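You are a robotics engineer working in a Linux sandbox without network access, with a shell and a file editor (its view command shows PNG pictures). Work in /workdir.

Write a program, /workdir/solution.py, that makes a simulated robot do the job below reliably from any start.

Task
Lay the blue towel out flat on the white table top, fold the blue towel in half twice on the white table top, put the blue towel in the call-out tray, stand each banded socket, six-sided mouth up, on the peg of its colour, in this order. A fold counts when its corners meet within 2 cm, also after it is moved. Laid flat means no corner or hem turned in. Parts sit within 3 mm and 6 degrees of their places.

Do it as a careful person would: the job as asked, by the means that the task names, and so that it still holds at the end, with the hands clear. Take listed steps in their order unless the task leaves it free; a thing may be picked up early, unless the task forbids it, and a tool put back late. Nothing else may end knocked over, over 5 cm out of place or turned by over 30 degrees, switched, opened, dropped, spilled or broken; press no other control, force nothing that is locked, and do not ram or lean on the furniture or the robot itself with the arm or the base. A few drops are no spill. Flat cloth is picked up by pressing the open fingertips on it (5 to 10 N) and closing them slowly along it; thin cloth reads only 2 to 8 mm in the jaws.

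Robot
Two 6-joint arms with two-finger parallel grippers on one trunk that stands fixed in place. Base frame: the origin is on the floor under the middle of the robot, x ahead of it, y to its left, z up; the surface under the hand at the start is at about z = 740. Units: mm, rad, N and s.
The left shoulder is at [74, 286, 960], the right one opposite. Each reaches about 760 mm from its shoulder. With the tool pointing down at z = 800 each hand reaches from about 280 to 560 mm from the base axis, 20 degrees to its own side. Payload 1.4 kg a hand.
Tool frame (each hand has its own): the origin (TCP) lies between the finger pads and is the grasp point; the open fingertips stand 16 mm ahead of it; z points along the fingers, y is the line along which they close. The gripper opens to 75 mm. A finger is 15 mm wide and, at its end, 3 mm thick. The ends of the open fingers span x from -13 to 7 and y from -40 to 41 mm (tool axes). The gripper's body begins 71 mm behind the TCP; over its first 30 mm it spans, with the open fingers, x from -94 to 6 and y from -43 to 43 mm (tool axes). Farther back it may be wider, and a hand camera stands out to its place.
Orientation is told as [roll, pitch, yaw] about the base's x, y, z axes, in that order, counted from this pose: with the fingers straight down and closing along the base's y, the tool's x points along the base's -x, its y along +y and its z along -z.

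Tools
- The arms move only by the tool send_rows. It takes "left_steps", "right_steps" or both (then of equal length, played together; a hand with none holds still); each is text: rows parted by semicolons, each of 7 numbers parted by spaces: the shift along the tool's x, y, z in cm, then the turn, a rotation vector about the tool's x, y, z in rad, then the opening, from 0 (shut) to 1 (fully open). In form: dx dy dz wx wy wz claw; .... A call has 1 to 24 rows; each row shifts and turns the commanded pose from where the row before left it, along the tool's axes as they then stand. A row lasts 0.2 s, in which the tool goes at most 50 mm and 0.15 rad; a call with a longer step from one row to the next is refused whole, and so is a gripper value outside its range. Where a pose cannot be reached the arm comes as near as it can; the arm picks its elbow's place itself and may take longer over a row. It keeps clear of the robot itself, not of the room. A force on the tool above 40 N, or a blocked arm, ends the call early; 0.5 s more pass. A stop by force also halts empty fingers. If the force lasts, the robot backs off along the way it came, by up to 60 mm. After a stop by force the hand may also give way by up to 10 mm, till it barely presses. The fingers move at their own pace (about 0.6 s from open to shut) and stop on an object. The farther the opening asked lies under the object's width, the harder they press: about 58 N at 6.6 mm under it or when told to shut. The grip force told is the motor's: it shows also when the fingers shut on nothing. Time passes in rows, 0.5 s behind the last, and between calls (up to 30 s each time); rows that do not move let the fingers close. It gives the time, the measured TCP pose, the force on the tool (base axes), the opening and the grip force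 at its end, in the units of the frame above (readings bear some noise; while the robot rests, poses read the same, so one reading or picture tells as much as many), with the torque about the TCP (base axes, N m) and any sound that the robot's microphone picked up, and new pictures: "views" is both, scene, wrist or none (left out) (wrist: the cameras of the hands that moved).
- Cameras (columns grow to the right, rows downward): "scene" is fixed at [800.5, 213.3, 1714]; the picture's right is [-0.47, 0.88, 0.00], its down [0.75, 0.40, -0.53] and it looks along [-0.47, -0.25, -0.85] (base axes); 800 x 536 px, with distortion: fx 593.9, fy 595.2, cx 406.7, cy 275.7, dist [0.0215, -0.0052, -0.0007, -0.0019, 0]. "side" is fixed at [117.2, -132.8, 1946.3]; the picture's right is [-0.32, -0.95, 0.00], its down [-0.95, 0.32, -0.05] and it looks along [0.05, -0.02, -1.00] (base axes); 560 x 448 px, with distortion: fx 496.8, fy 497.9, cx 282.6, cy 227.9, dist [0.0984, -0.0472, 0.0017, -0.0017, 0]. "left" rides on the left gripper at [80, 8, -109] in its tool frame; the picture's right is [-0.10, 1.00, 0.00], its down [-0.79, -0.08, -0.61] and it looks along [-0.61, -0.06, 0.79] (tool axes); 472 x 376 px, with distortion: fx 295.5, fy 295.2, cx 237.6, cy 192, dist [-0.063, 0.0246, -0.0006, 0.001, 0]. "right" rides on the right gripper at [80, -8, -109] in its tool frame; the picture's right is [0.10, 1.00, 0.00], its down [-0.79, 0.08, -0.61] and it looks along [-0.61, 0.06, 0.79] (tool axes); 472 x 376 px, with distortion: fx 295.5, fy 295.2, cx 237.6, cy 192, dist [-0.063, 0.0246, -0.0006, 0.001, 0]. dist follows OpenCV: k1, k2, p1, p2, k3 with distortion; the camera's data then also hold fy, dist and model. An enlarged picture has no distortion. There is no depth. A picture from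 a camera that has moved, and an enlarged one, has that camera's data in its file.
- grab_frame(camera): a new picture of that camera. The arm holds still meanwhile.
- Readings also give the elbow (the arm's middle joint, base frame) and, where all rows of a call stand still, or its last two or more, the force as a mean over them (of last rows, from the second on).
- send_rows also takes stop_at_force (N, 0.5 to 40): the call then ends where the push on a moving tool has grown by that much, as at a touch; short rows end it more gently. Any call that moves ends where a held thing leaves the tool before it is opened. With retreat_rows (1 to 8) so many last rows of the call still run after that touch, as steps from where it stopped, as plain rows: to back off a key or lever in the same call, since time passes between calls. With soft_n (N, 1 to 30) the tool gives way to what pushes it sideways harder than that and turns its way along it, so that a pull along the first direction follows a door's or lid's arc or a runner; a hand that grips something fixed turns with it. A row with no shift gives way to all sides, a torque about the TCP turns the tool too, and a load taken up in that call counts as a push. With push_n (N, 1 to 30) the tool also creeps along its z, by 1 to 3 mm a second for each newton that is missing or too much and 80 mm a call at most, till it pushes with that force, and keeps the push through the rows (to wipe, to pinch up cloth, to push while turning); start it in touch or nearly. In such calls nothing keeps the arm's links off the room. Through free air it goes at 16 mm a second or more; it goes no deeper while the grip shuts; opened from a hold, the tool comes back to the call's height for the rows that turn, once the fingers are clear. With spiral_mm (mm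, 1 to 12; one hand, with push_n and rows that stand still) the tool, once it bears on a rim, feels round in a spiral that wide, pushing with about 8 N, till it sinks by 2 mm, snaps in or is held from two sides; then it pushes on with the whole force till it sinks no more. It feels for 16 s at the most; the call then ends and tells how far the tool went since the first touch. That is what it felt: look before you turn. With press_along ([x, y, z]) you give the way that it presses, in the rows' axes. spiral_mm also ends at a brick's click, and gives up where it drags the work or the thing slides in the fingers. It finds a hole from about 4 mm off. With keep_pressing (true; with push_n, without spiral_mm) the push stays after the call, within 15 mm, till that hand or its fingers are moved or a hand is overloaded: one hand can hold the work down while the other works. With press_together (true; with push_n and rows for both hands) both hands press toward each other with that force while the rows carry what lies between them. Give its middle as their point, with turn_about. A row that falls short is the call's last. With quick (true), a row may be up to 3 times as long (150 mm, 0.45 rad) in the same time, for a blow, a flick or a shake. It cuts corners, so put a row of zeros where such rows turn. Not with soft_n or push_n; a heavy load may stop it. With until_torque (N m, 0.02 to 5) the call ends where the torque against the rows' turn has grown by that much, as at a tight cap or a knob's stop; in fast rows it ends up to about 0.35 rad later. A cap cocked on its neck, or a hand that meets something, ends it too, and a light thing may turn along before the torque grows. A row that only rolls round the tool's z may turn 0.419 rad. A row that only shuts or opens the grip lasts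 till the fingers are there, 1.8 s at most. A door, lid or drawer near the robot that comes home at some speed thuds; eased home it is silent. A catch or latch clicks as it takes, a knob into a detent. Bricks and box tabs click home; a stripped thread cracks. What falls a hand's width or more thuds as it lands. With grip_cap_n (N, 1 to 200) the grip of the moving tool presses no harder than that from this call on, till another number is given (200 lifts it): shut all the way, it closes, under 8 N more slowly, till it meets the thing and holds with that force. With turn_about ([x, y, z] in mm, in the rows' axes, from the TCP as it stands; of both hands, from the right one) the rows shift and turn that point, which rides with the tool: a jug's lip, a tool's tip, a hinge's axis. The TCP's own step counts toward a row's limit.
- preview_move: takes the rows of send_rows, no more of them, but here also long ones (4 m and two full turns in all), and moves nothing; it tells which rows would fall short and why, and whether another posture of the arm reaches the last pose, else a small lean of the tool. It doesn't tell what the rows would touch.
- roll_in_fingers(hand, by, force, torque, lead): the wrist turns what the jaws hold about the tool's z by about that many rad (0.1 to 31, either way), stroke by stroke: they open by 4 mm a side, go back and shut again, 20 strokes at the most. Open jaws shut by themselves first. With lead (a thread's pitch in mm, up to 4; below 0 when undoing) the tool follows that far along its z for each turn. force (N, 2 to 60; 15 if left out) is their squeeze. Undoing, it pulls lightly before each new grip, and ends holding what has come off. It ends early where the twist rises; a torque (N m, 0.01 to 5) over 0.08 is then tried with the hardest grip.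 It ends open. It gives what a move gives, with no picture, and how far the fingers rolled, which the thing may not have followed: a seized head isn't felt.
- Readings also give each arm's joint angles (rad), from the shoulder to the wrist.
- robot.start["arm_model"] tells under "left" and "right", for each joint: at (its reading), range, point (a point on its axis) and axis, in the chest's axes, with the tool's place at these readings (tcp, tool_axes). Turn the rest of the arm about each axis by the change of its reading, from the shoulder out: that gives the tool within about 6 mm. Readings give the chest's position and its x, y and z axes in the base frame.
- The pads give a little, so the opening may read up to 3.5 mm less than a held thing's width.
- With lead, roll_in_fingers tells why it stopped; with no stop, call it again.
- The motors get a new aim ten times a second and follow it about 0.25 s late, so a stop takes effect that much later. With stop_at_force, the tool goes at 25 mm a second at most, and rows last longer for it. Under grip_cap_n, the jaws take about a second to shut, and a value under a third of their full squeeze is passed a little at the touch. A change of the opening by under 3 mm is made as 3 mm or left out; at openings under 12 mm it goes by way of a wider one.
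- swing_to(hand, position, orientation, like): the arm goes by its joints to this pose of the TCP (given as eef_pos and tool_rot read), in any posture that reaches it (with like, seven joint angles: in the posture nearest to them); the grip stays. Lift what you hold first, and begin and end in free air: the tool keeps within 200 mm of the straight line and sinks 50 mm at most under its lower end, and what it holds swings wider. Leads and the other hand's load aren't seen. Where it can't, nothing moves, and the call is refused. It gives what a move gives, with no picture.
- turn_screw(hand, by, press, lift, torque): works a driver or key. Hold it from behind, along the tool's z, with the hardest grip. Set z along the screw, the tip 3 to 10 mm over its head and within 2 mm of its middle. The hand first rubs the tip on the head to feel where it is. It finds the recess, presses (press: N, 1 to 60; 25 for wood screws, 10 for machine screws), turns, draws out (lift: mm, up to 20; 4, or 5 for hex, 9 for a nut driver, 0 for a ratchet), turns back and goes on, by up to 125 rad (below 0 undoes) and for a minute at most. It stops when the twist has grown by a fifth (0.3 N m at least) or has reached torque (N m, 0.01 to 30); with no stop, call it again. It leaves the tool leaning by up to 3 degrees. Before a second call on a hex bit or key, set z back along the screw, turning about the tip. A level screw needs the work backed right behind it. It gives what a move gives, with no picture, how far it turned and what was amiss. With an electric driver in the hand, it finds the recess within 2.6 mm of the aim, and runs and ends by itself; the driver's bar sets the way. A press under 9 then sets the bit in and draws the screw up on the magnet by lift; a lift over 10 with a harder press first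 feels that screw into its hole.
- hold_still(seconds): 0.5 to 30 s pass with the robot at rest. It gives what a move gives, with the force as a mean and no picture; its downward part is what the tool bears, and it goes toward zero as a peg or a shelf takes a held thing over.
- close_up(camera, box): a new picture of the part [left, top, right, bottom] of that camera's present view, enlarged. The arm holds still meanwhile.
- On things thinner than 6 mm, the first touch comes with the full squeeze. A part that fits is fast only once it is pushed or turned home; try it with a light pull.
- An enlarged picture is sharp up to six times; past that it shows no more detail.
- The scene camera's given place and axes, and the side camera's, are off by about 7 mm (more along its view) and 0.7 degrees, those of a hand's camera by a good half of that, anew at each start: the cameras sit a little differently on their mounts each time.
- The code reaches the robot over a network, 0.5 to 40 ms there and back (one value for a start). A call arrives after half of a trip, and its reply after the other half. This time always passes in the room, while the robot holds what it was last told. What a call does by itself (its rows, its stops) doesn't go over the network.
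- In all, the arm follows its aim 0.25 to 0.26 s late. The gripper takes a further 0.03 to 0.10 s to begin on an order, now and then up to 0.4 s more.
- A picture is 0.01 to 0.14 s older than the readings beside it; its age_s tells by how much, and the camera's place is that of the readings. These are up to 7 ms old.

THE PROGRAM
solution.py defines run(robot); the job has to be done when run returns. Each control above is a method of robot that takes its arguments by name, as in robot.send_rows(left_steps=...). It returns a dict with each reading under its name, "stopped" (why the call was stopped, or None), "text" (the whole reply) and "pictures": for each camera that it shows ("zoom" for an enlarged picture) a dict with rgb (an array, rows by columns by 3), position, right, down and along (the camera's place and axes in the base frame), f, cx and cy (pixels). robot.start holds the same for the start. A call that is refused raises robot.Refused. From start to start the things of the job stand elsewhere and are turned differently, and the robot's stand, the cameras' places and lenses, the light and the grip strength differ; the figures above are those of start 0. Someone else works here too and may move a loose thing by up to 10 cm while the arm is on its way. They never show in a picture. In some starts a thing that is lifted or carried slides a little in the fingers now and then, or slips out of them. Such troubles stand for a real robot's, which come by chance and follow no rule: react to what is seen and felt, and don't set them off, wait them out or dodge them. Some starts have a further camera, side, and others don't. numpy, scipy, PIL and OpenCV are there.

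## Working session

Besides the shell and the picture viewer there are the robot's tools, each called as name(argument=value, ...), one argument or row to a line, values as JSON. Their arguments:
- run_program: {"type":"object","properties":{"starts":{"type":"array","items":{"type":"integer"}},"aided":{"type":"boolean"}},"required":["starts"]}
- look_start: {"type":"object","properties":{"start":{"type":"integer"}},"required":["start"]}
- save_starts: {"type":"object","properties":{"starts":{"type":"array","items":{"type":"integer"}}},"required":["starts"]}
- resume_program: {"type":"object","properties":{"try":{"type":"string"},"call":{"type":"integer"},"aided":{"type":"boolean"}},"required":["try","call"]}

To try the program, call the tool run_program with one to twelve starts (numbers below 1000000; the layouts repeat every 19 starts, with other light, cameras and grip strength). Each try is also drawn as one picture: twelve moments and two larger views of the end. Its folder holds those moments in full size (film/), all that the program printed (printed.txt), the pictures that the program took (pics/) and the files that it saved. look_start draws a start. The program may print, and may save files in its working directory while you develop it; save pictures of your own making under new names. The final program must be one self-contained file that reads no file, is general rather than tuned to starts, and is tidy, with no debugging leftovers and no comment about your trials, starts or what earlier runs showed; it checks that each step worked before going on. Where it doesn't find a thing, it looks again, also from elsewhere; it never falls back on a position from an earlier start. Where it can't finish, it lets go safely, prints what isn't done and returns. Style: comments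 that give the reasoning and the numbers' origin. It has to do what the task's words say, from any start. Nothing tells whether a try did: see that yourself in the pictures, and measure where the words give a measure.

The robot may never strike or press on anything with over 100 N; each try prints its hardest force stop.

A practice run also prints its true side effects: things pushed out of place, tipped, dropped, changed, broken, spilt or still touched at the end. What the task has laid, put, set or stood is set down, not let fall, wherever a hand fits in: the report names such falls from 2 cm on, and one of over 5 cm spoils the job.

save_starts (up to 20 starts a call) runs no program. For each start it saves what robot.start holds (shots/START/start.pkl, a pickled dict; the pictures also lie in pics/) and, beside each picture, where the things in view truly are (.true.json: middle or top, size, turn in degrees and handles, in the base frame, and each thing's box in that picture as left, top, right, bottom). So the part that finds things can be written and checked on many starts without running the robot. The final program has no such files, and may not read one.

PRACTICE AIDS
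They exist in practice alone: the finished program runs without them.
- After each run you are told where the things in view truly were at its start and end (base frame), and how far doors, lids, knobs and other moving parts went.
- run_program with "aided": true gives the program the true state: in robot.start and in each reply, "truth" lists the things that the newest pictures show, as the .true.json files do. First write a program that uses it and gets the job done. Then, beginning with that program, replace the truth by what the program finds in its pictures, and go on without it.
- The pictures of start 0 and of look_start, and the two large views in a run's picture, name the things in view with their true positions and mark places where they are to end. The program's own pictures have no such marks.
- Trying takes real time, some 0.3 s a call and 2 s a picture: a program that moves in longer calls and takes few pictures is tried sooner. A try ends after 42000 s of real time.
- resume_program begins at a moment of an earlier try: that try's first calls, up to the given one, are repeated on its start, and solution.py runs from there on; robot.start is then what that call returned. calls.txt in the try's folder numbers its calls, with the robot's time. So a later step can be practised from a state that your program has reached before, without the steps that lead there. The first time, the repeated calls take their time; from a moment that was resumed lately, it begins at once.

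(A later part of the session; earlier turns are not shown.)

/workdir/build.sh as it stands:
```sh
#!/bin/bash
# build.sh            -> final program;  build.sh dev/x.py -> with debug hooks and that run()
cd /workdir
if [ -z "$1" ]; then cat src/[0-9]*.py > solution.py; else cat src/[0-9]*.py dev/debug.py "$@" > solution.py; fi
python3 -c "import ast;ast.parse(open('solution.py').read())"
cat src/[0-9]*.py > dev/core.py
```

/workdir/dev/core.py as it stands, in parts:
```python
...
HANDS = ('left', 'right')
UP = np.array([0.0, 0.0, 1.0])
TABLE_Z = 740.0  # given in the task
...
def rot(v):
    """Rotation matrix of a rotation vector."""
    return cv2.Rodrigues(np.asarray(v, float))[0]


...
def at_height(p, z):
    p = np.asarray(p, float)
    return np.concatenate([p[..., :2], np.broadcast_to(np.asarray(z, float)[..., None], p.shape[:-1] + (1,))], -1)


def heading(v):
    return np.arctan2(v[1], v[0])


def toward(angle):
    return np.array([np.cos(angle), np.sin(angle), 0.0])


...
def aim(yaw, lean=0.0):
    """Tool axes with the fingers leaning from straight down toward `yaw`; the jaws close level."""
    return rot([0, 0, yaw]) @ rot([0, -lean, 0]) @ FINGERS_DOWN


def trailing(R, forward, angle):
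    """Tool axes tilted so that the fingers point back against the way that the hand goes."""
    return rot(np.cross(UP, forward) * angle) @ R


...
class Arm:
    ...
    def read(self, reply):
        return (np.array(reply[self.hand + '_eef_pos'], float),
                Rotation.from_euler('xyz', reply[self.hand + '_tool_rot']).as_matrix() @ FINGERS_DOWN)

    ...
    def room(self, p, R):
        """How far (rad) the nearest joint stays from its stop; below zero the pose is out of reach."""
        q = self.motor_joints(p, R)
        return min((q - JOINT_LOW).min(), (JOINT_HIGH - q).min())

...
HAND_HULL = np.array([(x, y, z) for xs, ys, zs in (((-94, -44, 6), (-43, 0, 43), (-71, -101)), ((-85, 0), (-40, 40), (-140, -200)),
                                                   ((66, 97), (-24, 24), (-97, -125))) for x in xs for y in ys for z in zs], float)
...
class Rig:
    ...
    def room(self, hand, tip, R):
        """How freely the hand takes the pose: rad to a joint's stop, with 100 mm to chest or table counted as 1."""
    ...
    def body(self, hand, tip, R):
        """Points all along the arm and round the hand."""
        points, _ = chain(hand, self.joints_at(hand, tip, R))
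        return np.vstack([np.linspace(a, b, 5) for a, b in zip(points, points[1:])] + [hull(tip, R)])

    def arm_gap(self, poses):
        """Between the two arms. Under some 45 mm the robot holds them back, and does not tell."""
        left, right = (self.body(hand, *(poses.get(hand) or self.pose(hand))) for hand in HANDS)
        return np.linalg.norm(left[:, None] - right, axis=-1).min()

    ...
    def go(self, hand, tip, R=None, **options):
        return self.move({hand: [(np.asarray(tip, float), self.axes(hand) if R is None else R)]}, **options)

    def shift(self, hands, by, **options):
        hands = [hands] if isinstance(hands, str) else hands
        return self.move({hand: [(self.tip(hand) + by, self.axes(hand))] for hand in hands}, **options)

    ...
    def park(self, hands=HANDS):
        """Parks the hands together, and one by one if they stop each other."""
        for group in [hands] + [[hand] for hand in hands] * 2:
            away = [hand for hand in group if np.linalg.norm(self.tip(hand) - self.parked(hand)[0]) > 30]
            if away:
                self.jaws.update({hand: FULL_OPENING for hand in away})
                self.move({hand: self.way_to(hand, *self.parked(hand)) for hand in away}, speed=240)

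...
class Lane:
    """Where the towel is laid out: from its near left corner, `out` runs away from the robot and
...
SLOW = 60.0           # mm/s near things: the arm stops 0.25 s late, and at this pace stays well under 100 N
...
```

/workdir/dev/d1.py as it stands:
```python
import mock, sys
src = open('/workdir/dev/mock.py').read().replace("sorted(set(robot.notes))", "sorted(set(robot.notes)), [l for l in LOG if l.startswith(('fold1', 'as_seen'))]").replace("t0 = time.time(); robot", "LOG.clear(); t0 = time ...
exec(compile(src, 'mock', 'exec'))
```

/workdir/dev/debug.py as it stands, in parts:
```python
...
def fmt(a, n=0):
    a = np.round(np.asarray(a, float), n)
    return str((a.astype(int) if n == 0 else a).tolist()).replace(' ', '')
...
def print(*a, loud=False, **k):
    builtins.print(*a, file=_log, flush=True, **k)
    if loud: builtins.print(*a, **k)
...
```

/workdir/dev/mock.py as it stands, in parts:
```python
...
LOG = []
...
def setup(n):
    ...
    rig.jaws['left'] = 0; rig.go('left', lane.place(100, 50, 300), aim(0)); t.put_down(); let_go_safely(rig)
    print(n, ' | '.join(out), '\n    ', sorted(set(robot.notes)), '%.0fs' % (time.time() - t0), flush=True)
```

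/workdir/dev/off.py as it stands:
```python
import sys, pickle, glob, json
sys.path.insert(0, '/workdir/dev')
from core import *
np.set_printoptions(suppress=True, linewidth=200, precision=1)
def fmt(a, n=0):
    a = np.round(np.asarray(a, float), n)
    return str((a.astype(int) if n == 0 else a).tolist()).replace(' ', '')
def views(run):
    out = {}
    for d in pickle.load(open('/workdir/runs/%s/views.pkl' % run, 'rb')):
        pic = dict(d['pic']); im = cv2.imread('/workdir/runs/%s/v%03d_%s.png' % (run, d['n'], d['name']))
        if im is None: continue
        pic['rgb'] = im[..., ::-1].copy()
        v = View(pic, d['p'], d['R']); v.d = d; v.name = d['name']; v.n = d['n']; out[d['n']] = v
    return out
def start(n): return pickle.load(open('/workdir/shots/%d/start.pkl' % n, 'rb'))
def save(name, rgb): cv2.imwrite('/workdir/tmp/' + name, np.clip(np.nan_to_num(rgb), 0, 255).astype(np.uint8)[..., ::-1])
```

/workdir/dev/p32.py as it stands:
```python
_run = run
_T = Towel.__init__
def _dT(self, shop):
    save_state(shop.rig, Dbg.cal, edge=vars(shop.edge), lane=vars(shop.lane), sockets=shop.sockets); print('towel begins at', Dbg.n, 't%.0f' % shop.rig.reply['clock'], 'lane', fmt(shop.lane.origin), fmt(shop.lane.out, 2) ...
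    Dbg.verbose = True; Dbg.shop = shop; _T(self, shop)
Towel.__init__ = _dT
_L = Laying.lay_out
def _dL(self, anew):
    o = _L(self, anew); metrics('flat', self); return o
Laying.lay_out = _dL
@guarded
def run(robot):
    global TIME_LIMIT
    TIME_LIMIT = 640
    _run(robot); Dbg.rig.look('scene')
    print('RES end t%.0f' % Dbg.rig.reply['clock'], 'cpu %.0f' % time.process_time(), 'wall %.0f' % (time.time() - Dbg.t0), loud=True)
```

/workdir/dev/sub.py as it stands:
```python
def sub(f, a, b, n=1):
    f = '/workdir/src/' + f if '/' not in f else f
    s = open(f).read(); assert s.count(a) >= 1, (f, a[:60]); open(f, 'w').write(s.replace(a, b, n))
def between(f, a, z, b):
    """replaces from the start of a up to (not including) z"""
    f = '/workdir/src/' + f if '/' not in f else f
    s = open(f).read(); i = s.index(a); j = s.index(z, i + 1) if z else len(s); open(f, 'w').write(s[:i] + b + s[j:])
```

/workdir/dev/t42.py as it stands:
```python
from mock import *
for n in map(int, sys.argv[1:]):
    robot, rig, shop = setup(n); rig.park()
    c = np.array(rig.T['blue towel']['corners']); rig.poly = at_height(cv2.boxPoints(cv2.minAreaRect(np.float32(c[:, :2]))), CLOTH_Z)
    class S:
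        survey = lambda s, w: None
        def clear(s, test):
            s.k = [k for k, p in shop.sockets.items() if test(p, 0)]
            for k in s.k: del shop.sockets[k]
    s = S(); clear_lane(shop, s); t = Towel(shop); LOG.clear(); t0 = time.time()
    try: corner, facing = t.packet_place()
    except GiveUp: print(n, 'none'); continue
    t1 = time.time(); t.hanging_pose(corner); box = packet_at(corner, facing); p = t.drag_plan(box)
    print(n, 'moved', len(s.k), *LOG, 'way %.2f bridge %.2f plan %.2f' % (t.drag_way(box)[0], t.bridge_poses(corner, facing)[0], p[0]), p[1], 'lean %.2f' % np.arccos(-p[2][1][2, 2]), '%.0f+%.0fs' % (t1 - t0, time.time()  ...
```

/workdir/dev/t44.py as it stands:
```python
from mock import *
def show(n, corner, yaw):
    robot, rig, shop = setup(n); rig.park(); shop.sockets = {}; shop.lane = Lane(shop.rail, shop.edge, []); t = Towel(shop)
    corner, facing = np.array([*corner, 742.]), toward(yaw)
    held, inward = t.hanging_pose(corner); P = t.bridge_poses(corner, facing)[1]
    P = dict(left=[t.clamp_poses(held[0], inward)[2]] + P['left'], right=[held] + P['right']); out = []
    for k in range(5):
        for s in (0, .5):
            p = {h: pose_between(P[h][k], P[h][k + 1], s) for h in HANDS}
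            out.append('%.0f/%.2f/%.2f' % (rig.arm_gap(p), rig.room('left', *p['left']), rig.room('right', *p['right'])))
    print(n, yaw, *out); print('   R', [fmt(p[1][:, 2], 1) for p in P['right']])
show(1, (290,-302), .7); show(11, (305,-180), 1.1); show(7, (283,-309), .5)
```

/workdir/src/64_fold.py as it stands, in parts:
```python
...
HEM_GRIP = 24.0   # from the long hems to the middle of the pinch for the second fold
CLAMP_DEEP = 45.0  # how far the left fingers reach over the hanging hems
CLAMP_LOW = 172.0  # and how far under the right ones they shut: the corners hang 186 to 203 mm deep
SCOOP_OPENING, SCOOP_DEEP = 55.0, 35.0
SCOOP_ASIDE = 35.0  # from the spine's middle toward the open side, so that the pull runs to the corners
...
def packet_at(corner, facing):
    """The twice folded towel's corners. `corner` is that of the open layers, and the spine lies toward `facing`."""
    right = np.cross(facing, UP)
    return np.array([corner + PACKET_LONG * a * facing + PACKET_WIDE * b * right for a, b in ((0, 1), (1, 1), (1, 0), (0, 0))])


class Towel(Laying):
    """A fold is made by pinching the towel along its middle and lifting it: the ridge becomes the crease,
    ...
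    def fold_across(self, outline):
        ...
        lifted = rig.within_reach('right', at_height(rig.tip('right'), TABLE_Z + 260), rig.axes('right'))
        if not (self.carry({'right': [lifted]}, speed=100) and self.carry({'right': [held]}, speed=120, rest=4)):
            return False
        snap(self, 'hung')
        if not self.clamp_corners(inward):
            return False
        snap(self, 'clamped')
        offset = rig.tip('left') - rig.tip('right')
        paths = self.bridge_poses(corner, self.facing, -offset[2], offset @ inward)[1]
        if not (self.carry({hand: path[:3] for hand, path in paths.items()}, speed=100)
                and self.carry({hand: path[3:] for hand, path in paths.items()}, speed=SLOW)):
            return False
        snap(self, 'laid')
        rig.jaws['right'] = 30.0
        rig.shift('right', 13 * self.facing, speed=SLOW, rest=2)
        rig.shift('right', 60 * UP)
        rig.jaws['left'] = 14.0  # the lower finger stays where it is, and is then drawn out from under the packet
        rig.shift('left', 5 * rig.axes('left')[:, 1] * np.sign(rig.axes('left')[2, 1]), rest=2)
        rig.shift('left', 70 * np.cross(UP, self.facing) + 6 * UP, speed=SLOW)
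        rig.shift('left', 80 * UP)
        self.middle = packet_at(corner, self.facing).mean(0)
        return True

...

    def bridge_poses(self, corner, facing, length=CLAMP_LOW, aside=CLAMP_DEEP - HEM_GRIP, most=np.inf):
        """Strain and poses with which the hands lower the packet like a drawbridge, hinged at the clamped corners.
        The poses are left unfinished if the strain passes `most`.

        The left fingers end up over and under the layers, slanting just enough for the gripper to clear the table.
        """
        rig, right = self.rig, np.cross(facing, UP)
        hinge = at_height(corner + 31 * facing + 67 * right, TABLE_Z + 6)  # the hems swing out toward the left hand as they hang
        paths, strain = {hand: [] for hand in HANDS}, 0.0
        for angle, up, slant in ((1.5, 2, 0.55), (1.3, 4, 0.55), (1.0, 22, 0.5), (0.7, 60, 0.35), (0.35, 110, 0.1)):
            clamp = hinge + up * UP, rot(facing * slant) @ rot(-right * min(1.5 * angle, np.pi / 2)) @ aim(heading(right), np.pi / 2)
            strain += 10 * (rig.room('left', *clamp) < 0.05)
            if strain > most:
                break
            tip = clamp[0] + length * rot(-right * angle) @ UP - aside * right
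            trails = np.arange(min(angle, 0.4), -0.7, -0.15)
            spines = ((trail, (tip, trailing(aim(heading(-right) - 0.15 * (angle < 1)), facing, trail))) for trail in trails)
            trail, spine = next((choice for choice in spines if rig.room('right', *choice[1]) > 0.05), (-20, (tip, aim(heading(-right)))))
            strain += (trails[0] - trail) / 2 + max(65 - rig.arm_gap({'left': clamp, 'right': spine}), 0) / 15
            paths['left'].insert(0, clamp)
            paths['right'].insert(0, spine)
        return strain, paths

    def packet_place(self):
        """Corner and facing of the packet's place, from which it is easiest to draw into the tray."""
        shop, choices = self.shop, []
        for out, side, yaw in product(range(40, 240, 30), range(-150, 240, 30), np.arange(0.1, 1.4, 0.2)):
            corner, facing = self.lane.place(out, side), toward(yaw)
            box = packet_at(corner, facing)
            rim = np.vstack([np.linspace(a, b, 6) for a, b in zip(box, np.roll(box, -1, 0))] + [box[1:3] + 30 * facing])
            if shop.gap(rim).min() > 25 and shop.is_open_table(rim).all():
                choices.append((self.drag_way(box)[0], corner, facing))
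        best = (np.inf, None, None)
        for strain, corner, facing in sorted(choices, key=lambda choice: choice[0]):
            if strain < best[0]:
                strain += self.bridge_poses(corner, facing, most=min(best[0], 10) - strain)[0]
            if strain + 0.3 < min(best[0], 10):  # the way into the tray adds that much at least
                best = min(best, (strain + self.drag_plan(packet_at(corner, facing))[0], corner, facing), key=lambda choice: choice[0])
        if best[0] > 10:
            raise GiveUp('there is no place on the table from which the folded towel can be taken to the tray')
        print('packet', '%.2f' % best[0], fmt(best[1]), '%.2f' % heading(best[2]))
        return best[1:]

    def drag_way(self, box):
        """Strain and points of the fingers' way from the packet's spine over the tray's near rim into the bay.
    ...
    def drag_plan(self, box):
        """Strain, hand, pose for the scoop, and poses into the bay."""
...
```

```bash
cd /workdir; python3 - <<'E'
import sys; sys.path.insert(0,'dev')
from sub import *
sub('64_fold.py',"            strain += 10 * (rig.room('left', *clamp) < 0.05)\n","""            drawn_out = clamp[0] - (angle == 1.5) * DRAW_OUT * right
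            strain += 10 * (min(rig.room('left', *clamp), rig.room('left', drawn_out, clamp[1])) < 0.05)
""")
sub('64_fold.py',"rig.shift('left', 70 * np.cross(UP, self.facing) + 6 * UP, speed=SLOW)\n        rig.shift('left', 80 * UP)","rig.shift('left', DRAW_OUT * np.cross(UP, self.facing) + 6 * UP, speed=SLOW)\n        rig.park(['right'])")
sub('64_fold.py',"SCOOP_OPENING, SCOOP_DEEP =","DRAW_OUT = CLAMP_DEEP + 25  # which frees the left fingers again\nSCOOP_OPENING, SCOOP_DEEP =")
sub('dev/mock.py',"print(n, ' | '.join(out),","print(n, ' | '.join(out[-4:]), [l for l in LOG if l.startswith(('packet', 'into'))][-2:],")
E
./build.sh dev/p32.py; cd dev; (python3 mock.py 1 5 &  python3 mock.py 7 11; wait) 2>&1 | cut -c1-500
```

```text
1 wipe 24 | thwise 34 | across 58 | n_tray 26 ['packet 3.10 [319,-299,742] 0.70', 'into tray right 0.43 1.95 [0.3,0.3,0.26,0.26,0.39,0.43]'] 
     ["fold_across:rig.shift('right', 60 * UP) gap 100 room 0.01 r[516,-195,825]"] 14s
7 wipe 0 | thwise 34 | across 57 | n_tray 24 ['packet 2.47 [312,-312,742] 0.50', 'into tray right 0.78 0.89 [0.22,0.15,0.2,0.4,0.68,0.78]'] 
     ['let_go:rig.shift(hands, UP * 50, speed=120) gap 150 room 0.01 l[254,-203,827]'] 18s
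5 wipe 24 | thwise 35 | across 56 | n_tray 25 ['packet 2.61 [265,-280,742] 0.10', 'into tray right 0.69 1.40 [0.27,0.19,0.21,0.33,0.6,0.69]'] 
     [] 22s
11 wipe 24 | thwise 34 | across 58 | n_tray 28 ['packet 6.11 [335,-180,742] 0.90', 'into tray left 1.90 1.45 [0.3,0.3,0.3,0.3,0.3,0.3]'] 
     [] 133s
```

```bash
cd /workdir; cat > dev/t45.py <<'E'
from mock import *
robot, rig, shop = setup(11); rig.park(); shop.sockets = {}; shop.lane = Lane(shop.rail, shop.edge, []); t = Towel(shop)
for yaw in (0.1, 0.3, 0.5, 0.7, 0.9):
    for x in (305, 335, 365):
        out = []
        for y in (-180, -120, -60, 0, 60):
            c, f = np.array([x, y, 742.]), toward(yaw); box = packet_at(c, f)
            b = t.bridge_poses(c, f, most=9)[0]
            out.append('%3.1f %3.1f %3.1f' % (t.drag_way(box)[0], min(b, 9.9), min(t.drag_plan(box)[0], 9.9) if b < 9 else 0))
        print(yaw, x, *out, sep=' | ')
E
cd dev; time python3 t45.py
```

```text
0.1 | 305 | 2.5 2.7 9.9 | 2.5 2.8 9.9 | 2.5 4.8 9.9 | 2.6 7.6 2.7 | 2.9 9.9 0.0
0.1 | 335 | 2.5 2.8 9.9 | 2.5 4.8 9.9 | 2.6 6.8 9.9 | 2.7 7.7 9.9 | 3.0 9.9 0.0
0.1 | 365 | 2.6 4.9 9.9 | 2.6 6.8 9.9 | 2.7 7.6 9.9 | 2.8 9.4 0.0 | 3.1 9.9 0.0
0.3 | 305 | 2.2 2.7 9.9 | 2.2 2.8 9.9 | 2.3 4.9 2.7 | 2.4 7.6 1.9 | 2.7 9.9 0.0
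0.3 | 335 | 2.3 2.8 9.9 | 2.3 4.9 9.9 | 2.4 7.5 9.9 | 2.5 9.4 0.0 | 2.9 9.9 0.0
0.3 | 365 | 2.4 4.9 9.9 | 2.4 7.5 9.9 | 2.4 9.0 0.0 | 2.6 9.3 0.0 | 2.9 9.9 0.0
0.5 | 305 | 2.0 2.7 2.7 | 2.0 4.8 2.3 | 2.0 5.8 1.9 | 2.2 9.9 0.0 | 2.5 9.9 0.0
0.5 | 335 | 2.0 4.8 9.9 | 2.1 4.9 2.7 | 2.1 7.5 2.3 | 2.3 9.4 0.0 | 2.7 9.9 0.0
0.5 | 365 | 2.2 4.9 9.9 | 2.1 7.5 9.9 | 2.2 9.4 0.0 | 2.3 9.9 0.0 | 2.7 9.9 0.0
0.7 | 305 | 1.7 9.9 0.0 | 1.7 9.9 0.0 | 1.7 9.9 0.0 | 1.9 9.9 0.0 | 2.2 9.9 0.0
0.7 | 335 | 1.8 2.8 2.7 | 1.8 4.9 1.9 | 1.8 7.5 1.5 | 2.0 9.4 0.0 | 2.5 9.9 0.0
0.7 | 365 | 1.9 4.9 9.9 | 1.8 7.5 2.3 | 1.9 9.4 0.0 | 2.1 9.9 0.0 | 2.5 9.9 0.0
0.9 | 305 | 1.4 9.9 0.0 | 1.3 9.9 0.0 | 1.4 9.9 0.0 | 1.5 9.9 0.0 | 2.0 9.9 0.0
0.9 | 335 | 1.4 2.8 1.9 | 1.4 4.9 1.5 | 1.5 7.5 1.1 | 1.6 9.4 0.0 | 2.5 9.9 0.0
0.9 | 365 | 1.5 4.8 2.3 | 1.5 7.5 1.9 | 1.6 9.4 0.0 | 1.8 9.9 0.0 | 2.7 9.9 0.0
real	0m17.602s
user	0m17.022s
sys	0m0.187s
```

```bash
cd /workdir; sed -n '/def bridge_poses/,/return strain/p' src/64_fold.py | tail -19; cd dev; sed -i 's/^show(1, .*/show(11, (335,-120), .5); show(11, (335,-60), .7)/' t44.py; python3 t44.py
```

```text
        The left fingers end up over and under the layers, slanting just enough for the gripper to clear the table.
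        """
        rig, right = self.rig, np.cross(facing, UP)
        hinge = at_height(corner + 31 * facing + 67 * right, TABLE_Z + 6)  # the hems swing out toward the left hand as they hang
        paths, strain = {hand: [] for hand in HANDS}, 0.0
        for angle, up, slant in ((1.5, 2, 0.55), (1.3, 4, 0.55), (1.0, 22, 0.5), (0.7, 60, 0.35), (0.35, 110, 0.1)):
            clamp = hinge + up * UP, rot(facing * slant) @ rot(-right * min(1.5 * angle, np.pi / 2)) @ aim(heading(right), np.pi / 2)
            drawn_out = clamp[0] - (angle == 1.5) * DRAW_OUT * right
            strain += 10 * (min(rig.room('left', *clamp), rig.room('left', drawn_out, clamp[1])) < 0.05)
            if strain > most:
                break
            tip = clamp[0] + length * rot(-right * angle) @ UP - aside * right
            trails = np.arange(min(angle, 0.4), -0.7, -0.15)
            spines = ((trail, (tip, trailing(aim(heading(-right) - 0.15 * (angle < 1)), facing, trail))) for trail in trails)
            trail, spine = next((choice for choice in spines if rig.room('right', *choice[1]) > 0.05), (-20, (tip, aim(heading(-right)))))
            strain += (trails[0] - trail) / 2 + max(65 - rig.arm_gap({'left': clamp, 'right': spine}), 0) / 15
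            paths['left'].insert(0, clamp)
            paths['right'].insert(0, spine)
        return strain, paths
11 0.5 122/0.40/0.14 114/0.28/0.18 105/0.29/0.21 87/0.31/0.29 77/0.38/0.35 73/0.43/0.30 66/0.32/0.22 48/0.25/0.28 39/0.19/0.24 38/0.18/0.24
   R ['[0.3,0.1,-1.0]', '[0.2,0.1,-1.0]', '[0.2,0.1,-1.0]', '[0.0,0.0,-1.0]', '[0.0,0.0,-1.0]', '[0.0,0.0,-1.0]']
11 0.7 123/0.30/0.11 114/0.10/0.13 105/0.12/0.12 88/0.27/0.18 77/0.38/0.20 70/0.43/0.31 55/0.32/0.34 35/0.25/0.32 25/0.19/0.27 25/0.18/0.27
   R ['[0.3,0.1,-1.0]', '[0.2,0.2,-1.0]', '[0.2,0.1,-1.0]', '[0.2,0.1,-1.0]', '[0.2,0.1,-1.0]', '[0.2,0.1,-1.0]']
```

```bash
cd /workdir; python3 - <<'E'
import sys; sys.path.insert(0,'dev')
from sub import *
between('64_fold.py',"            trails = np.arange(min(angle, 0.4)","            paths['left'].insert","""            # The right fingers should trail; they do so less where the arm needs that, and lean if the hands come too close.
            best = 10, (tip, aim(heading(-right)))
            for lean in (0, 0.2, 0.4, 0.6):
                for less in np.arange(0, 1.0, 0.15):
                    spine = tip, trailing(aim(heading(-right) - 0.15 * (angle < 1), lean), facing, min(angle, 0.4) - less)
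                    if rig.room('right', *spine) > 0.05:
                        gap = rig.arm_gap({'left': clamp, 'right': spine})
                        best = min(best, ((less + lean) / 2 + max(65 - gap, 0) / 15, spine), key=lambda choice: choice[0])
                        break
                if best[0] < lean / 2 + 0.25:
                    break
            strain += best[0]
""")
sub('64_fold.py',"paths['right'].insert(0, spine)","paths['right'].insert(0, best[1])")
E
./build.sh dev/p32.py; cd dev; sed -i 's/(0.1, 0.3, 0.5, 0.7, 0.9)/(0.5, 0.7, 0.9)/' t45.py; time python3 t45.py
```

```text
0.5 | 305 | 2.0 1.5 2.7 | 2.0 2.3 2.3 | 2.0 2.4 1.9 | 2.2 9.9 0.0 | 2.5 9.9 0.0
0.5 | 335 | 2.0 2.3 9.9 | 2.1 3.2 2.7 | 2.1 3.7 2.3 | 2.3 5.3 1.9 | 2.7 9.9 0.0
0.5 | 365 | 2.2 3.5 9.9 | 2.1 3.7 9.9 | 2.2 5.3 2.7 | 2.3 5.3 2.3 | 2.7 9.9 0.0
0.7 | 305 | 1.7 9.9 0.0 | 1.7 9.9 0.0 | 1.7 9.9 0.0 | 1.9 9.9 0.0 | 2.2 9.9 0.0
0.7 | 335 | 1.8 2.4 2.7 | 1.8 3.5 1.9 | 1.8 5.0 1.5 | 2.0 9.9 0.0 | 2.5 9.9 0.0
0.7 | 365 | 1.9 4.1 9.9 | 1.8 5.0 2.3 | 1.9 6.3 1.9 | 2.1 6.6 1.5 | 2.5 9.9 0.0
0.9 | 305 | 1.4 9.9 0.0 | 1.3 9.9 0.0 | 1.4 9.9 0.0 | 1.5 9.9 0.0 | 2.0 9.9 0.0
0.9 | 335 | 1.4 2.8 1.9 | 1.4 4.1 1.5 | 1.5 5.0 1.1 | 1.6 9.9 0.0 | 2.5 9.9 0.0
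0.9 | 365 | 1.5 4.0 2.3 | 1.5 6.3 1.9 | 1.6 7.8 1.5 | 1.8 9.9 0.0 | 2.7 9.9 0.0
real	0m10.654s
user	0m10.441s
sys	0m0.174s
```

```bash
cd /workdir; cat > dev/t46.py <<'E'
from mock import *
robot, rig, shop = setup(11); rig.park(); shop.sockets = {}; shop.lane = Lane(shop.rail, shop.edge, []); t = Towel(shop)
c, f = np.array([335, -100, 742.]), toward(.7); right = np.cross(f, UP)
P = t.bridge_poses(c, f)[1]; L = P['left'][-1]; tip = P['right'][-1][0]; print(fmt(L[0]), fmt(tip), 'left x', fmt(L[1][:, 0], 1))
for turn in (0, -0.3):
  for lean in (0, .3, .6):
    out = []
    for tr in (.4, .2, 0, -.2):
        R = trailing(aim(heading(-right) + turn, lean), f, tr); a, b = rig.body('left', *L), rig.body('right', tip, R)
        D = np.linalg.norm(a[:, None] - b, axis=-1); i, j = np.unravel_index(D.argmin(), D.shape)
        out.append('%.2f g%.0f %s %s' % (rig.room('right', tip, R), D.min(), fmt(HAND_HULL[i - 20]) if i >= 20 else i, fmt(HAND_HULL[j - 20]) if j >= 20 else j))
    print(turn, lean, *out, sep=' | ')
E
cd dev; python3 t46.py
```

```text
[402,-131,748] [520,-5,760] left x [-0.8,-0.6,-0.0]
0 | 0 | -1.17 g19 [-44,-43,-71] 17 | -0.74 g31 [-94,-43,-71] 18 | -0.33 g41 [-94,-43,-101] [-44,43,-71] | 0.43 g24 [-85,-40,-140] [-94,43,-101]
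0 | 0.3 | -1.26 g23 18 19 | -0.82 g33 [-94,-43,-71] 18 | -0.41 g45 [-94,-43,-101] [-94,43,-71] | 0.31 g22 [-94,-43,-101] [-94,43,-71]
0 | 0.6 | -1.35 g23 18 18 | -0.95 g42 [-94,-43,-71] 18 | -0.56 g61 [-94,-43,-101] [-94,43,-71] | 0.12 g43 [-94,-43,-101] [-94,43,-71]
-0.3 | 0 | -1.27 g16 [-44,-43,-71] 17 | -0.84 g25 [-94,-43,-71] 18 | -0.42 g49 [-94,-43,-71] [6,43,-71] | 0.43 g34 [-94,-43,-71] [6,43,-71]
-0.3 | 0.3 | -1.16 g24 18 19 | -0.73 g38 [-94,-43,-71] 18 | -0.32 g51 [-94,-43,-71] [-44,43,-71] | 0.57 g30 [-94,-43,-71] [-44,43,-71]
-0.3 | 0.6 | -1.06 g37 [-44,-43,-71] 18 | -0.66 g53 [-94,-43,-71] 18 | -0.27 g54 [-94,-43,-71] [-44,43,-71] | 0.43 g39 [-94,-43,-71] [-44,43,-71]
```

```bash
cd /workdir; python3 - <<'E'
import sys; sys.path.insert(0,'dev')
from sub import *
between('64_fold.py',"    def bridge_poses(","    def packet_place(",'''    def bridge_poses(self, corner, facing, length=CLAMP_LOW, aside=CLAMP_DEEP - HEM_GRIP, most=np.inf):
        """Strain and poses with which the hands lower the packet like a drawbridge, hinged at the clamped corners,
        and the pose that frees the left fingers. The poses are left unfinished if the strain passes `most`.

        The left fingers end up over and under the layers, slanting just enough for the gripper to clear the table.
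        """
        rig, right = self.rig, np.cross(facing, UP)
        hinge = at_height(corner + 31 * facing + 67 * right, TABLE_Z + 6)  # the hems swing out toward the left hand as they hang

        def clamp_axes(angle, slant):
            return rot(facing * slant) @ rot(-right * min(1.5 * angle, np.pi / 2)) @ aim(heading(right), np.pi / 2)

        for slant in (0.55, 0.75, 0.95, 1.15):  # a steeper hand stays further from the chest
            free = hinge - DRAW_OUT * right + 7 * UP, clamp_axes(1.5, slant)
            if rig.room('left', *free) > 0.05:
                break
        paths, strain = {hand: [] for hand in HANDS}, slant - 0.55 + 10 * (rig.room('left', *free) <= 0.05)
        for angle, up, slant in ((1.5, 2, 0.55), (1.3, 4, 0.55), (1.0, 22, 0.5), (0.7, 60, 0.35), (0.35, 110, 0.1)):
            clamp = hinge + up * UP, clamp_axes(angle, slant)
            strain += 10 * (rig.room('left', *clamp) <= 0.05)
            if strain > most:
                break
            tip = clamp[0] + length * rot(-right * angle) @ UP - aside * right
            # The right fingers should trail; they do so less where the arm needs that for its reach.
            spines = ((less, (tip, trailing(aim(heading(-right) - 0.15 * (angle < 1)), facing, min(angle, 0.4) - less))) for less in np.arange(0, 1.0, 0.15))
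            less, spine = next((choice for choice in spines if rig.room('right', *choice[1]) > 0.05), (20, (tip, aim(heading(-right)))))
            strain += less / 2 + max(65 - rig.arm_gap({'left': clamp, 'right': spine}), 0) / 15
            paths['left'].insert(0, clamp)
            paths['right'].insert(0, spine)
        return strain, paths, free

''')
sub('64_fold.py',"paths = self.bridge_poses(corner, self.facing, -offset[2], offset @ inward)[1]","_, paths, free = self.bridge_poses(corner, self.facing, -offset[2], offset @ inward)")
sub('64_fold.py',"rig.shift('left', DRAW_OUT * np.cross(UP, self.facing) + 6 * UP, speed=SLOW)\n        rig.park(['right'])","rig.go('left', *free, speed=SLOW)")
sub('64_fold.py',"        rig.shift('right', 60 * UP)\n","        rig.shift('right', 60 * UP)\n        rig.park(['right'])\n")
E
./build.sh dev/p32.py; cd dev; (python3 mock.py 1 5 &  python3 mock.py 11 7; wait) 2>&1 | cut -c1-500
```

```text
1 wipe 24 | thwise 34 | across 58 | n_tray 26 ['packet 3.10 [319,-299,742] 0.70', 'into tray right 0.43 1.95 [0.3,0.3,0.26,0.26,0.39,0.43]'] 
     ["fold_across:rig.shift('right', 60 * UP) gap 100 room 0.01 r[516,-195,825]"] 22s
5 wipe 24 | thwise 35 | across 56 | n_tray 25 ['packet 2.61 [265,-280,742] 0.10', 'into tray right 0.69 1.40 [0.27,0.19,0.21,0.33,0.6,0.69]'] 
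     [] 23s
11 wipe 24 | thwise 34 | across 58 | n_tray 28 ['packet 3.78 [275,-180,742] 0.90', 'into tray left 1.10 1.28 [0.3,0.3,0.3,0.3,0.3,0.3]'] 
     [] 116s
7 wipe 0 | thwise 34 | across 58 | n_tray 25 ['packet 2.47 [283,-309,742] 0.50', 'into tray right 0.78 0.77 [0.22,0.15,0.2,0.4,0.68,0.78]'] 
     ['let_go:rig.shift(hands, UP * 50, speed=120) gap 150 room 0.01 l[254,-203,827]'] 26s
```

```bash
cd /workdir; cat > dev/lay.py <<'E'
"""lay.py RUNPREFIX [starts]: one line per start on the laying rounds"""
import sys, glob, re
for d in sorted(glob.glob('/workdir/runs/%s_start*' % sys.argv[1]), key=lambda d: int(d.split('start')[1])):
    if sys.argv[2:] and d.split('start')[1] not in sys.argv[2:]: continue
    out, t, kind, notes = [], 0, 'A', ''
    for l in open(d + '/log.txt'):
        m = re.match(r'  #(\d+) t(\d+)', l)
        if m:
            t = m.group(2)
            if 'force' in l or 'block' in l: notes += '!'
        if l.startswith('near hem'): kind = 'N' + l.split()[-3] + ('s' if l.split()[-1] == 'True' else '')
        if l.startswith('lowest'): notes += 'l'
        if l.startswith('span'): notes += '(%s)' % l.split()[1][:3]
        if l.startswith('hem ends'): notes += 'h'
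        if l.startswith('flat?'): out.append('=%s' % l.split('area ')[1][:4].lstrip('0'))
        if l.startswith('LAY'): out.append('%s%s%s' % (kind, notes, '>' + l.split()[1][:3] if l.split()[2] not in ('None', 'False') else 'X')); kind, notes = 'A', ''
        if l.startswith('RES'): out.append('[%s %s %s]' % (l.split()[1], l.split()[2], l.split()[3] if 'flat' in l else max(re.findall(r'd\d\d (\d+)', l) or ['?'], key=lambda v: int(v) if v != '?' else 0) if 'state1' not in l else min(zip(*[iter(map(int, re.findall(r'd\d\d (\d+)', l)))] * 2), key=max, default='')))
    print(d.split('start')[1] + ':', ' '.join(out))
E
python3 dev/lay.py 065
```

```text
0: =.20 Al(417)hh(385)>out =.67 N425s(378)>inw =1.00 [flat t344 #184] [state1 t399 (4, 9)] [state2 t436 26] [state3 t481 104] =.27 AX
1: =.21 Al(434)hh(386)>out =.58 N422s(400)>inw =.96 =.99 [flat t367 #197] [state1 t417 (5, 11)] [state2 t454 79] =.30 AX =.30 AX =.30 AX =.30 AX =.30 AX [end t649 ?]
2: =.14 AlllX =.27 Al(369)hX =.28 Al(384)hX =.27 Al(373)hX =.36 AX =.36 Al(447)h(388)>out [end t649 ?]
3: =.19 Al(294)hX =.33 Al(410)hh(436)>out =.38 All(306)hX =.37 Al(427)hh(434)>out =.38 Al(318)hX [end t646 ?]
4: =.17 Al(385)hX =.31 Al(440)hh(384)>out =.24 Al(422)h(352)>out =.55 N411(382)>inw =.60 N430s(395)>out =.36 Al(417)hh(429)>out [end t727 ?]
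5: =.16 Al(360)h(382)>out =.61 N424s(386)>inw =.99 [flat t280 #156] [state1 t327 (9, 4)] [state2 t364 41] =.28 Al(430)h(367)>out =.57 N369(309)>out =.61 N424s(388)>inw =.90 N422s(386)>out [end t657 ?]
7: =.18 Al(351)h(372)>out =.57 N424s(394)>inw =1.00 [flat t293 #150] [state1 t343 (9, 5)] [state2 t378 29] [state3 t425 43] =.27 A!l(252)hX =.38 All(456)hh(385)>out [end t667 ?]
10: =.18 Alll(347)h(365)>out =.59 N399s(348)>out =.62 N426s(388)>inw =.99 [flat t382 #221] [state1 t427 (1, 9)] [state2 t464 58] [state3 t511 53] [end t657 ?]
11: =.24 Al(388)h(343)>out =.55 N426s(387)>inw =.97 N430s(384)>out =.63 N420s(396)>inw =1.00 [flat t410 #202] [state1 t469 (6, 7)] [state2 t507 265] =.29 AlllX =.47 Al(453)hhX [end t714 ?]
12: =.18 Al(443)hh(350)>out =.30 Al(305)hX =.66 N384(335)>out =.32 Al(381)hX =.49 Al(403)h(385)>out =.59 N429s(378)>inw =1.00 [flat t600 #325] [state1 t641 (4, 10)] [state2 t678 25] [state2 t711 25] [state2 t743 25] [state2 t775 25] [end t784 ?]
16: =.20 Al(404)hh(399)>out =.58 N428s(399)>inw =1.00 [flat t311 #157] [state1 t361 (3, 10)] [state2 t397 231] =.27 Al(421)h(389)>out =.52 All(420)h(380)>out =.56 N423s(399)>inw [end t697 ?]
17: =.18 Al(381)h(418)>out =.39 Al(453)hh(439)>out =.36 AlllX =.29 Al(288)hX =.32 Al(423)hh(374)>out [end t737 ?]
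```

```bash
cd /workdir; cat > dev/lay2.py <<'E'
"""which true corners the hands hold at each span"""
import sys, glob, re, numpy as np
for d in sorted(glob.glob('/workdir/runs/%s_start*' % sys.argv[1]), key=lambda d: int(d.split('start')[1])):
    L = open(d + '/log.txt').read().split('\n'); tip = {}; out = []; n = 0
    for i, l in enumerate(L):
        m = re.match(r'  #(\d+) ', l)
        if m:
            n = m.group(1)
            for h, p in re.findall(r'([lr]) (\[[-\d,]+\]) F', l): tip[h] = np.array(eval(p))
        if l.startswith('span') and 'towel' in L[i + 1]:
            c = np.array(eval(L[i + 1].split()[1])); s = ''
            for h in 'lr':
                D = np.linalg.norm(c - tip[h], axis=1); s += '%s%d:%.0f ' % (h, D.argmin(), D.min())
            out.append('#%s %s%s' % (n, s, l.split()[1][:3]))
        if l.startswith('LAY'): out.append('|' if l.split()[2] not in ('None', 'False') else 'X|')
    print(d.split('start')[1] + ':', ' '.join(out))
E
python3 dev/lay2.py 065
```

```text
0: #114 l0:23 r2:39 417 #139 l0:19 r3:21 385 | #173 l1:28 r2:32 378 | X|
1: #117 l0:17 r2:22 434 #142 l0:14 r3:15 386 | #168 l1:24 r2:18 400 | X| X| X| X| X|
2: X| #173 l2:56 r1:65 369 X| #215 l3:50 r1:62 384 X| #273 l1:71 r3:20 373 X| X| #341 l2:41 r0:23 447 #360 l2:42 r1:13 388 |
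3: #100 l2:51 r0:149 294 X| #142 l0:45 r2:24 410 #167 l0:45 r2:21 436 | #233 l2:49 r1:33 306 X| #275 l0:33 r2:60 427 #300 l0:33 r2:39 434 | #347 l2:35 r1:28 318 X|
4: #109 l0:41 r2:60 385 X| #152 l2:36 r0:39 440 #178 l2:33 r1:85 384 | #216 l0:31 r2:39 422 #235 l0:26 r3:47 352 | #271 l1:21 r2:23 382 | #297 l1:23 r2:22 395 | #346 l0:41 r2:76 417 #372 l0:41 r2:77 429 |
5: #102 l2:28 r0:111 360 #120 l2:24 r1:23 382 | #146 l3:37 r0:26 386 | #240 l0:31 r2:24 430 #259 l0:29 r3:29 367 | #285 l1:79 r2:23 309 | #311 l0:14 r3:21 388 | #338 l0:33 r3:24 386 |
7: #95 l2:48 r0:174 351 #114 l2:47 r1:21 372 | #140 l3:27 r0:25 394 | #272 l3:15 r1:181 252 X| #332 l0:18 r2:33 456 #357 l0:16 r3:25 385 |
10: #132 l2:31 r0:74 347 #152 l2:32 r1:27 365 | #187 l3:55 r0:21 348 | #211 l2:39 r1:23 388 |
11: #96 l0:28 r2:29 388 #115 l0:28 r3:51 343 | #139 l1:31 r2:23 387 | #165 l1:30 r2:25 384 | #191 l0:25 r3:13 396 | X| #354 l2:29 r0:25 453 X|
12: #83 l0:17 r2:67 443 #107 l0:17 r2:138 350 | #156 l0:31 r2:94 305 X| #187 l0:36 r2:100 335 | #224 l0:59 r2:42 381 X| #271 l1:34 r3:66 403 #290 l1:33 r2:14 385 | #314 l0:33 r3:38 378 |
16: #97 l0:20 r2:90 404 #122 l0:17 r3:8 399 | #146 l1:27 r2:26 399 | #238 l3:30 r1:33 421 #257 l3:27 r0:28 389 | #310 l2:23 r0:46 420 #330 l2:13 r1:23 380 | #356 l3:20 r0:16 399 |
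17: #99 l0:39 r3:28 381 #119 l0:41 r2:25 418 | #159 l3:49 r1:46 453 #183 l3:32 r1:44 439 | X| #306 l2:13 r0:40 288 X| #360 l0:33 r2:29 423 #385 l0:29 r3:23 374 |
```

```bash
cd /workdir; cat dev/tops.py; for s in 3 4 12 17 2 11; do echo -n "$s: "; grep -B2 "^hem ends" runs/065_start$s/log.txt | grep "survey at" | awk '{printf "%s ", $3}'; echo; done
```

```text
"""tops.py [-hHALF] RUN:n ... : top view of the towel in saved views, contrast raised; true corners marked"""
import sys; from off import *
args = sys.argv[1:]; half = 290; cols = 4; size = 480
while args[0][0] == '-':
    a = args.pop(0)
    if a[1] == 'h': half = float(a[2:])
    if a[1] == 'c': cols = int(a[2:])
    if a[1] == 's': size = int(a[2:])
tiles = []
for a in args:
    run, n = a.split(':'); vs = pickle.load(open('/workdir/runs/%s/views.pkl' % run, 'rb'))
    d = [d for d in vs if d['name'] == 'scene'][-1] if n == 'e' else min(vs, key=lambda d: abs(d['n'] - int(n)))
    rgb = cv2.imread('/workdir/runs/%s/v%03d_%s.png' % (run, d['n'], d['name']))
    v = View(dict(d['pic'], rgb=rgb), d['p'], d['R']); c = d['corners']
    plan = Plan(at_height((c.max(0) + c.min(0)) / 2, 742), half, 2 * half / size)
    im = np.nan_to_num(v.sample(plan.points()))[:size, :size]
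    im = np.clip(im + 1.5 * (im - cv2.GaussianBlur(im, (0, 0), 8)), 0, 255).astype(np.uint8)
    for k, p in enumerate(plan.cells(c)): cv2.circle(im, tuple(int(x) for x in p), 3, (0, 0, 255), 1)
    im = np.ascontiguousarray(im[::-1, ::-1].transpose(1, 0, 2))
    cv2.putText(im, '%s %d %s' % (run, d['n'], d['name']), (3, 15), 0, .5, (0, 0, 255)); tiles.append(im)
while len(tiles) % cols: tiles.append(tiles[0] * 0)
cv2.imwrite('/workdir/tmp/a.png', np.vstack([np.hstack(tiles[i:i + cols]) for i in range(0, len(tiles), cols)]))
3: 105 147 154 238 280 287 352 
4: 114 157 164 221 351 358 
12: 88 95 161 229 276 
17: 104 164 171 311 365 372 
2: 178 220 278 346 
11: 101 359 366 
```

```bash
cd /workdir/dev; python3 tops.py -c6 -s320 -h300 065_start3:146 065_start3:153 065_start3:279 065_start3:286 065_start4:350 065_start4:357 065_start12:87 065_start12:94 065_start17:163 065_start17:170 065_start11:358 065_start11:365 065_start2:177 065_start2:219 065_start2:277 065_start4:113 065_start3:237 065_start12:228; grep -h "^hem ends" ../runs/065_start{3,4,12,17,2}/log.txt | sed 's/,742//g' | cut -c9-130 | head -30
```

```text
 
 [347,-543] 0.40 0.10 [343,-543] 0.48 0.05
 [451,-602] 0.95 0.11 [496,-592] 0.92 0.11 [485,-613] 0.90 0.34 [446,-627] 0.80 0.34 [491,-591] 0.96 0.06
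 
 [322,-544] 0.53 0.09 [319,-544] 0.48 0.10
 [404,-595] 0.87 0.06 [298,-546] 0.84 0.16 [521,-580] 0.92 0.07 [300,-550] 0.88 0.15 [517,-587] 0.96 0.11 [439,-617] 0.83 
 
 
 [449,-303] 0.73 0.47 [440,-312] 0.80 0.43
 [520,-388] 0.77 0.05 [407,-328] 0.68 0.60 [563,-355] 0.81 0.27 [508,-414] 0.80 0.03 [401,-336] 0.65 0.61 [557,-344] 0.84 
 [449,-315] 0.69 0.23 [428,-352] 0.53 0.09 [449,-316] 0.98 0.19
 [373,-358] 0.53 0.10 [375,-357] 0.62 0.12
 [578,-314] 0.80 0.28 [580,-319] 0.84 0.17
 
 [320,-363] 0.78 0.74 [320,-363] 0.68 0.80 [492,-310] 0.98 0.35 [391,-387] 0.57 0.15
 
 
 [424,-356] 0.76 0.61 [420,-354] 0.93 0.61
 [518,-464] 0.91 0.71 [517,-467] 0.92 0.83
 [404,-466] 0.53 0.75 [404,-467] 0.28 0.65
 [566,-499] 0.82 0.16 [562,-505] 0.96 0.12
 
 [383,-486] 0.60 0.11
 [339,-451] 0.73 0.28 [560,-462] 0.80 0.10 [540,-495] 0.68 0.18 [510,-502] 0.57 0.09 [326,-447] 0.73 0.20 [528,-503] 0.71 
 
 
 
 [443,-343] 0.69 0.19 [440,-325] 0.96 0.10 [440,-356] 0.93 0.12
```

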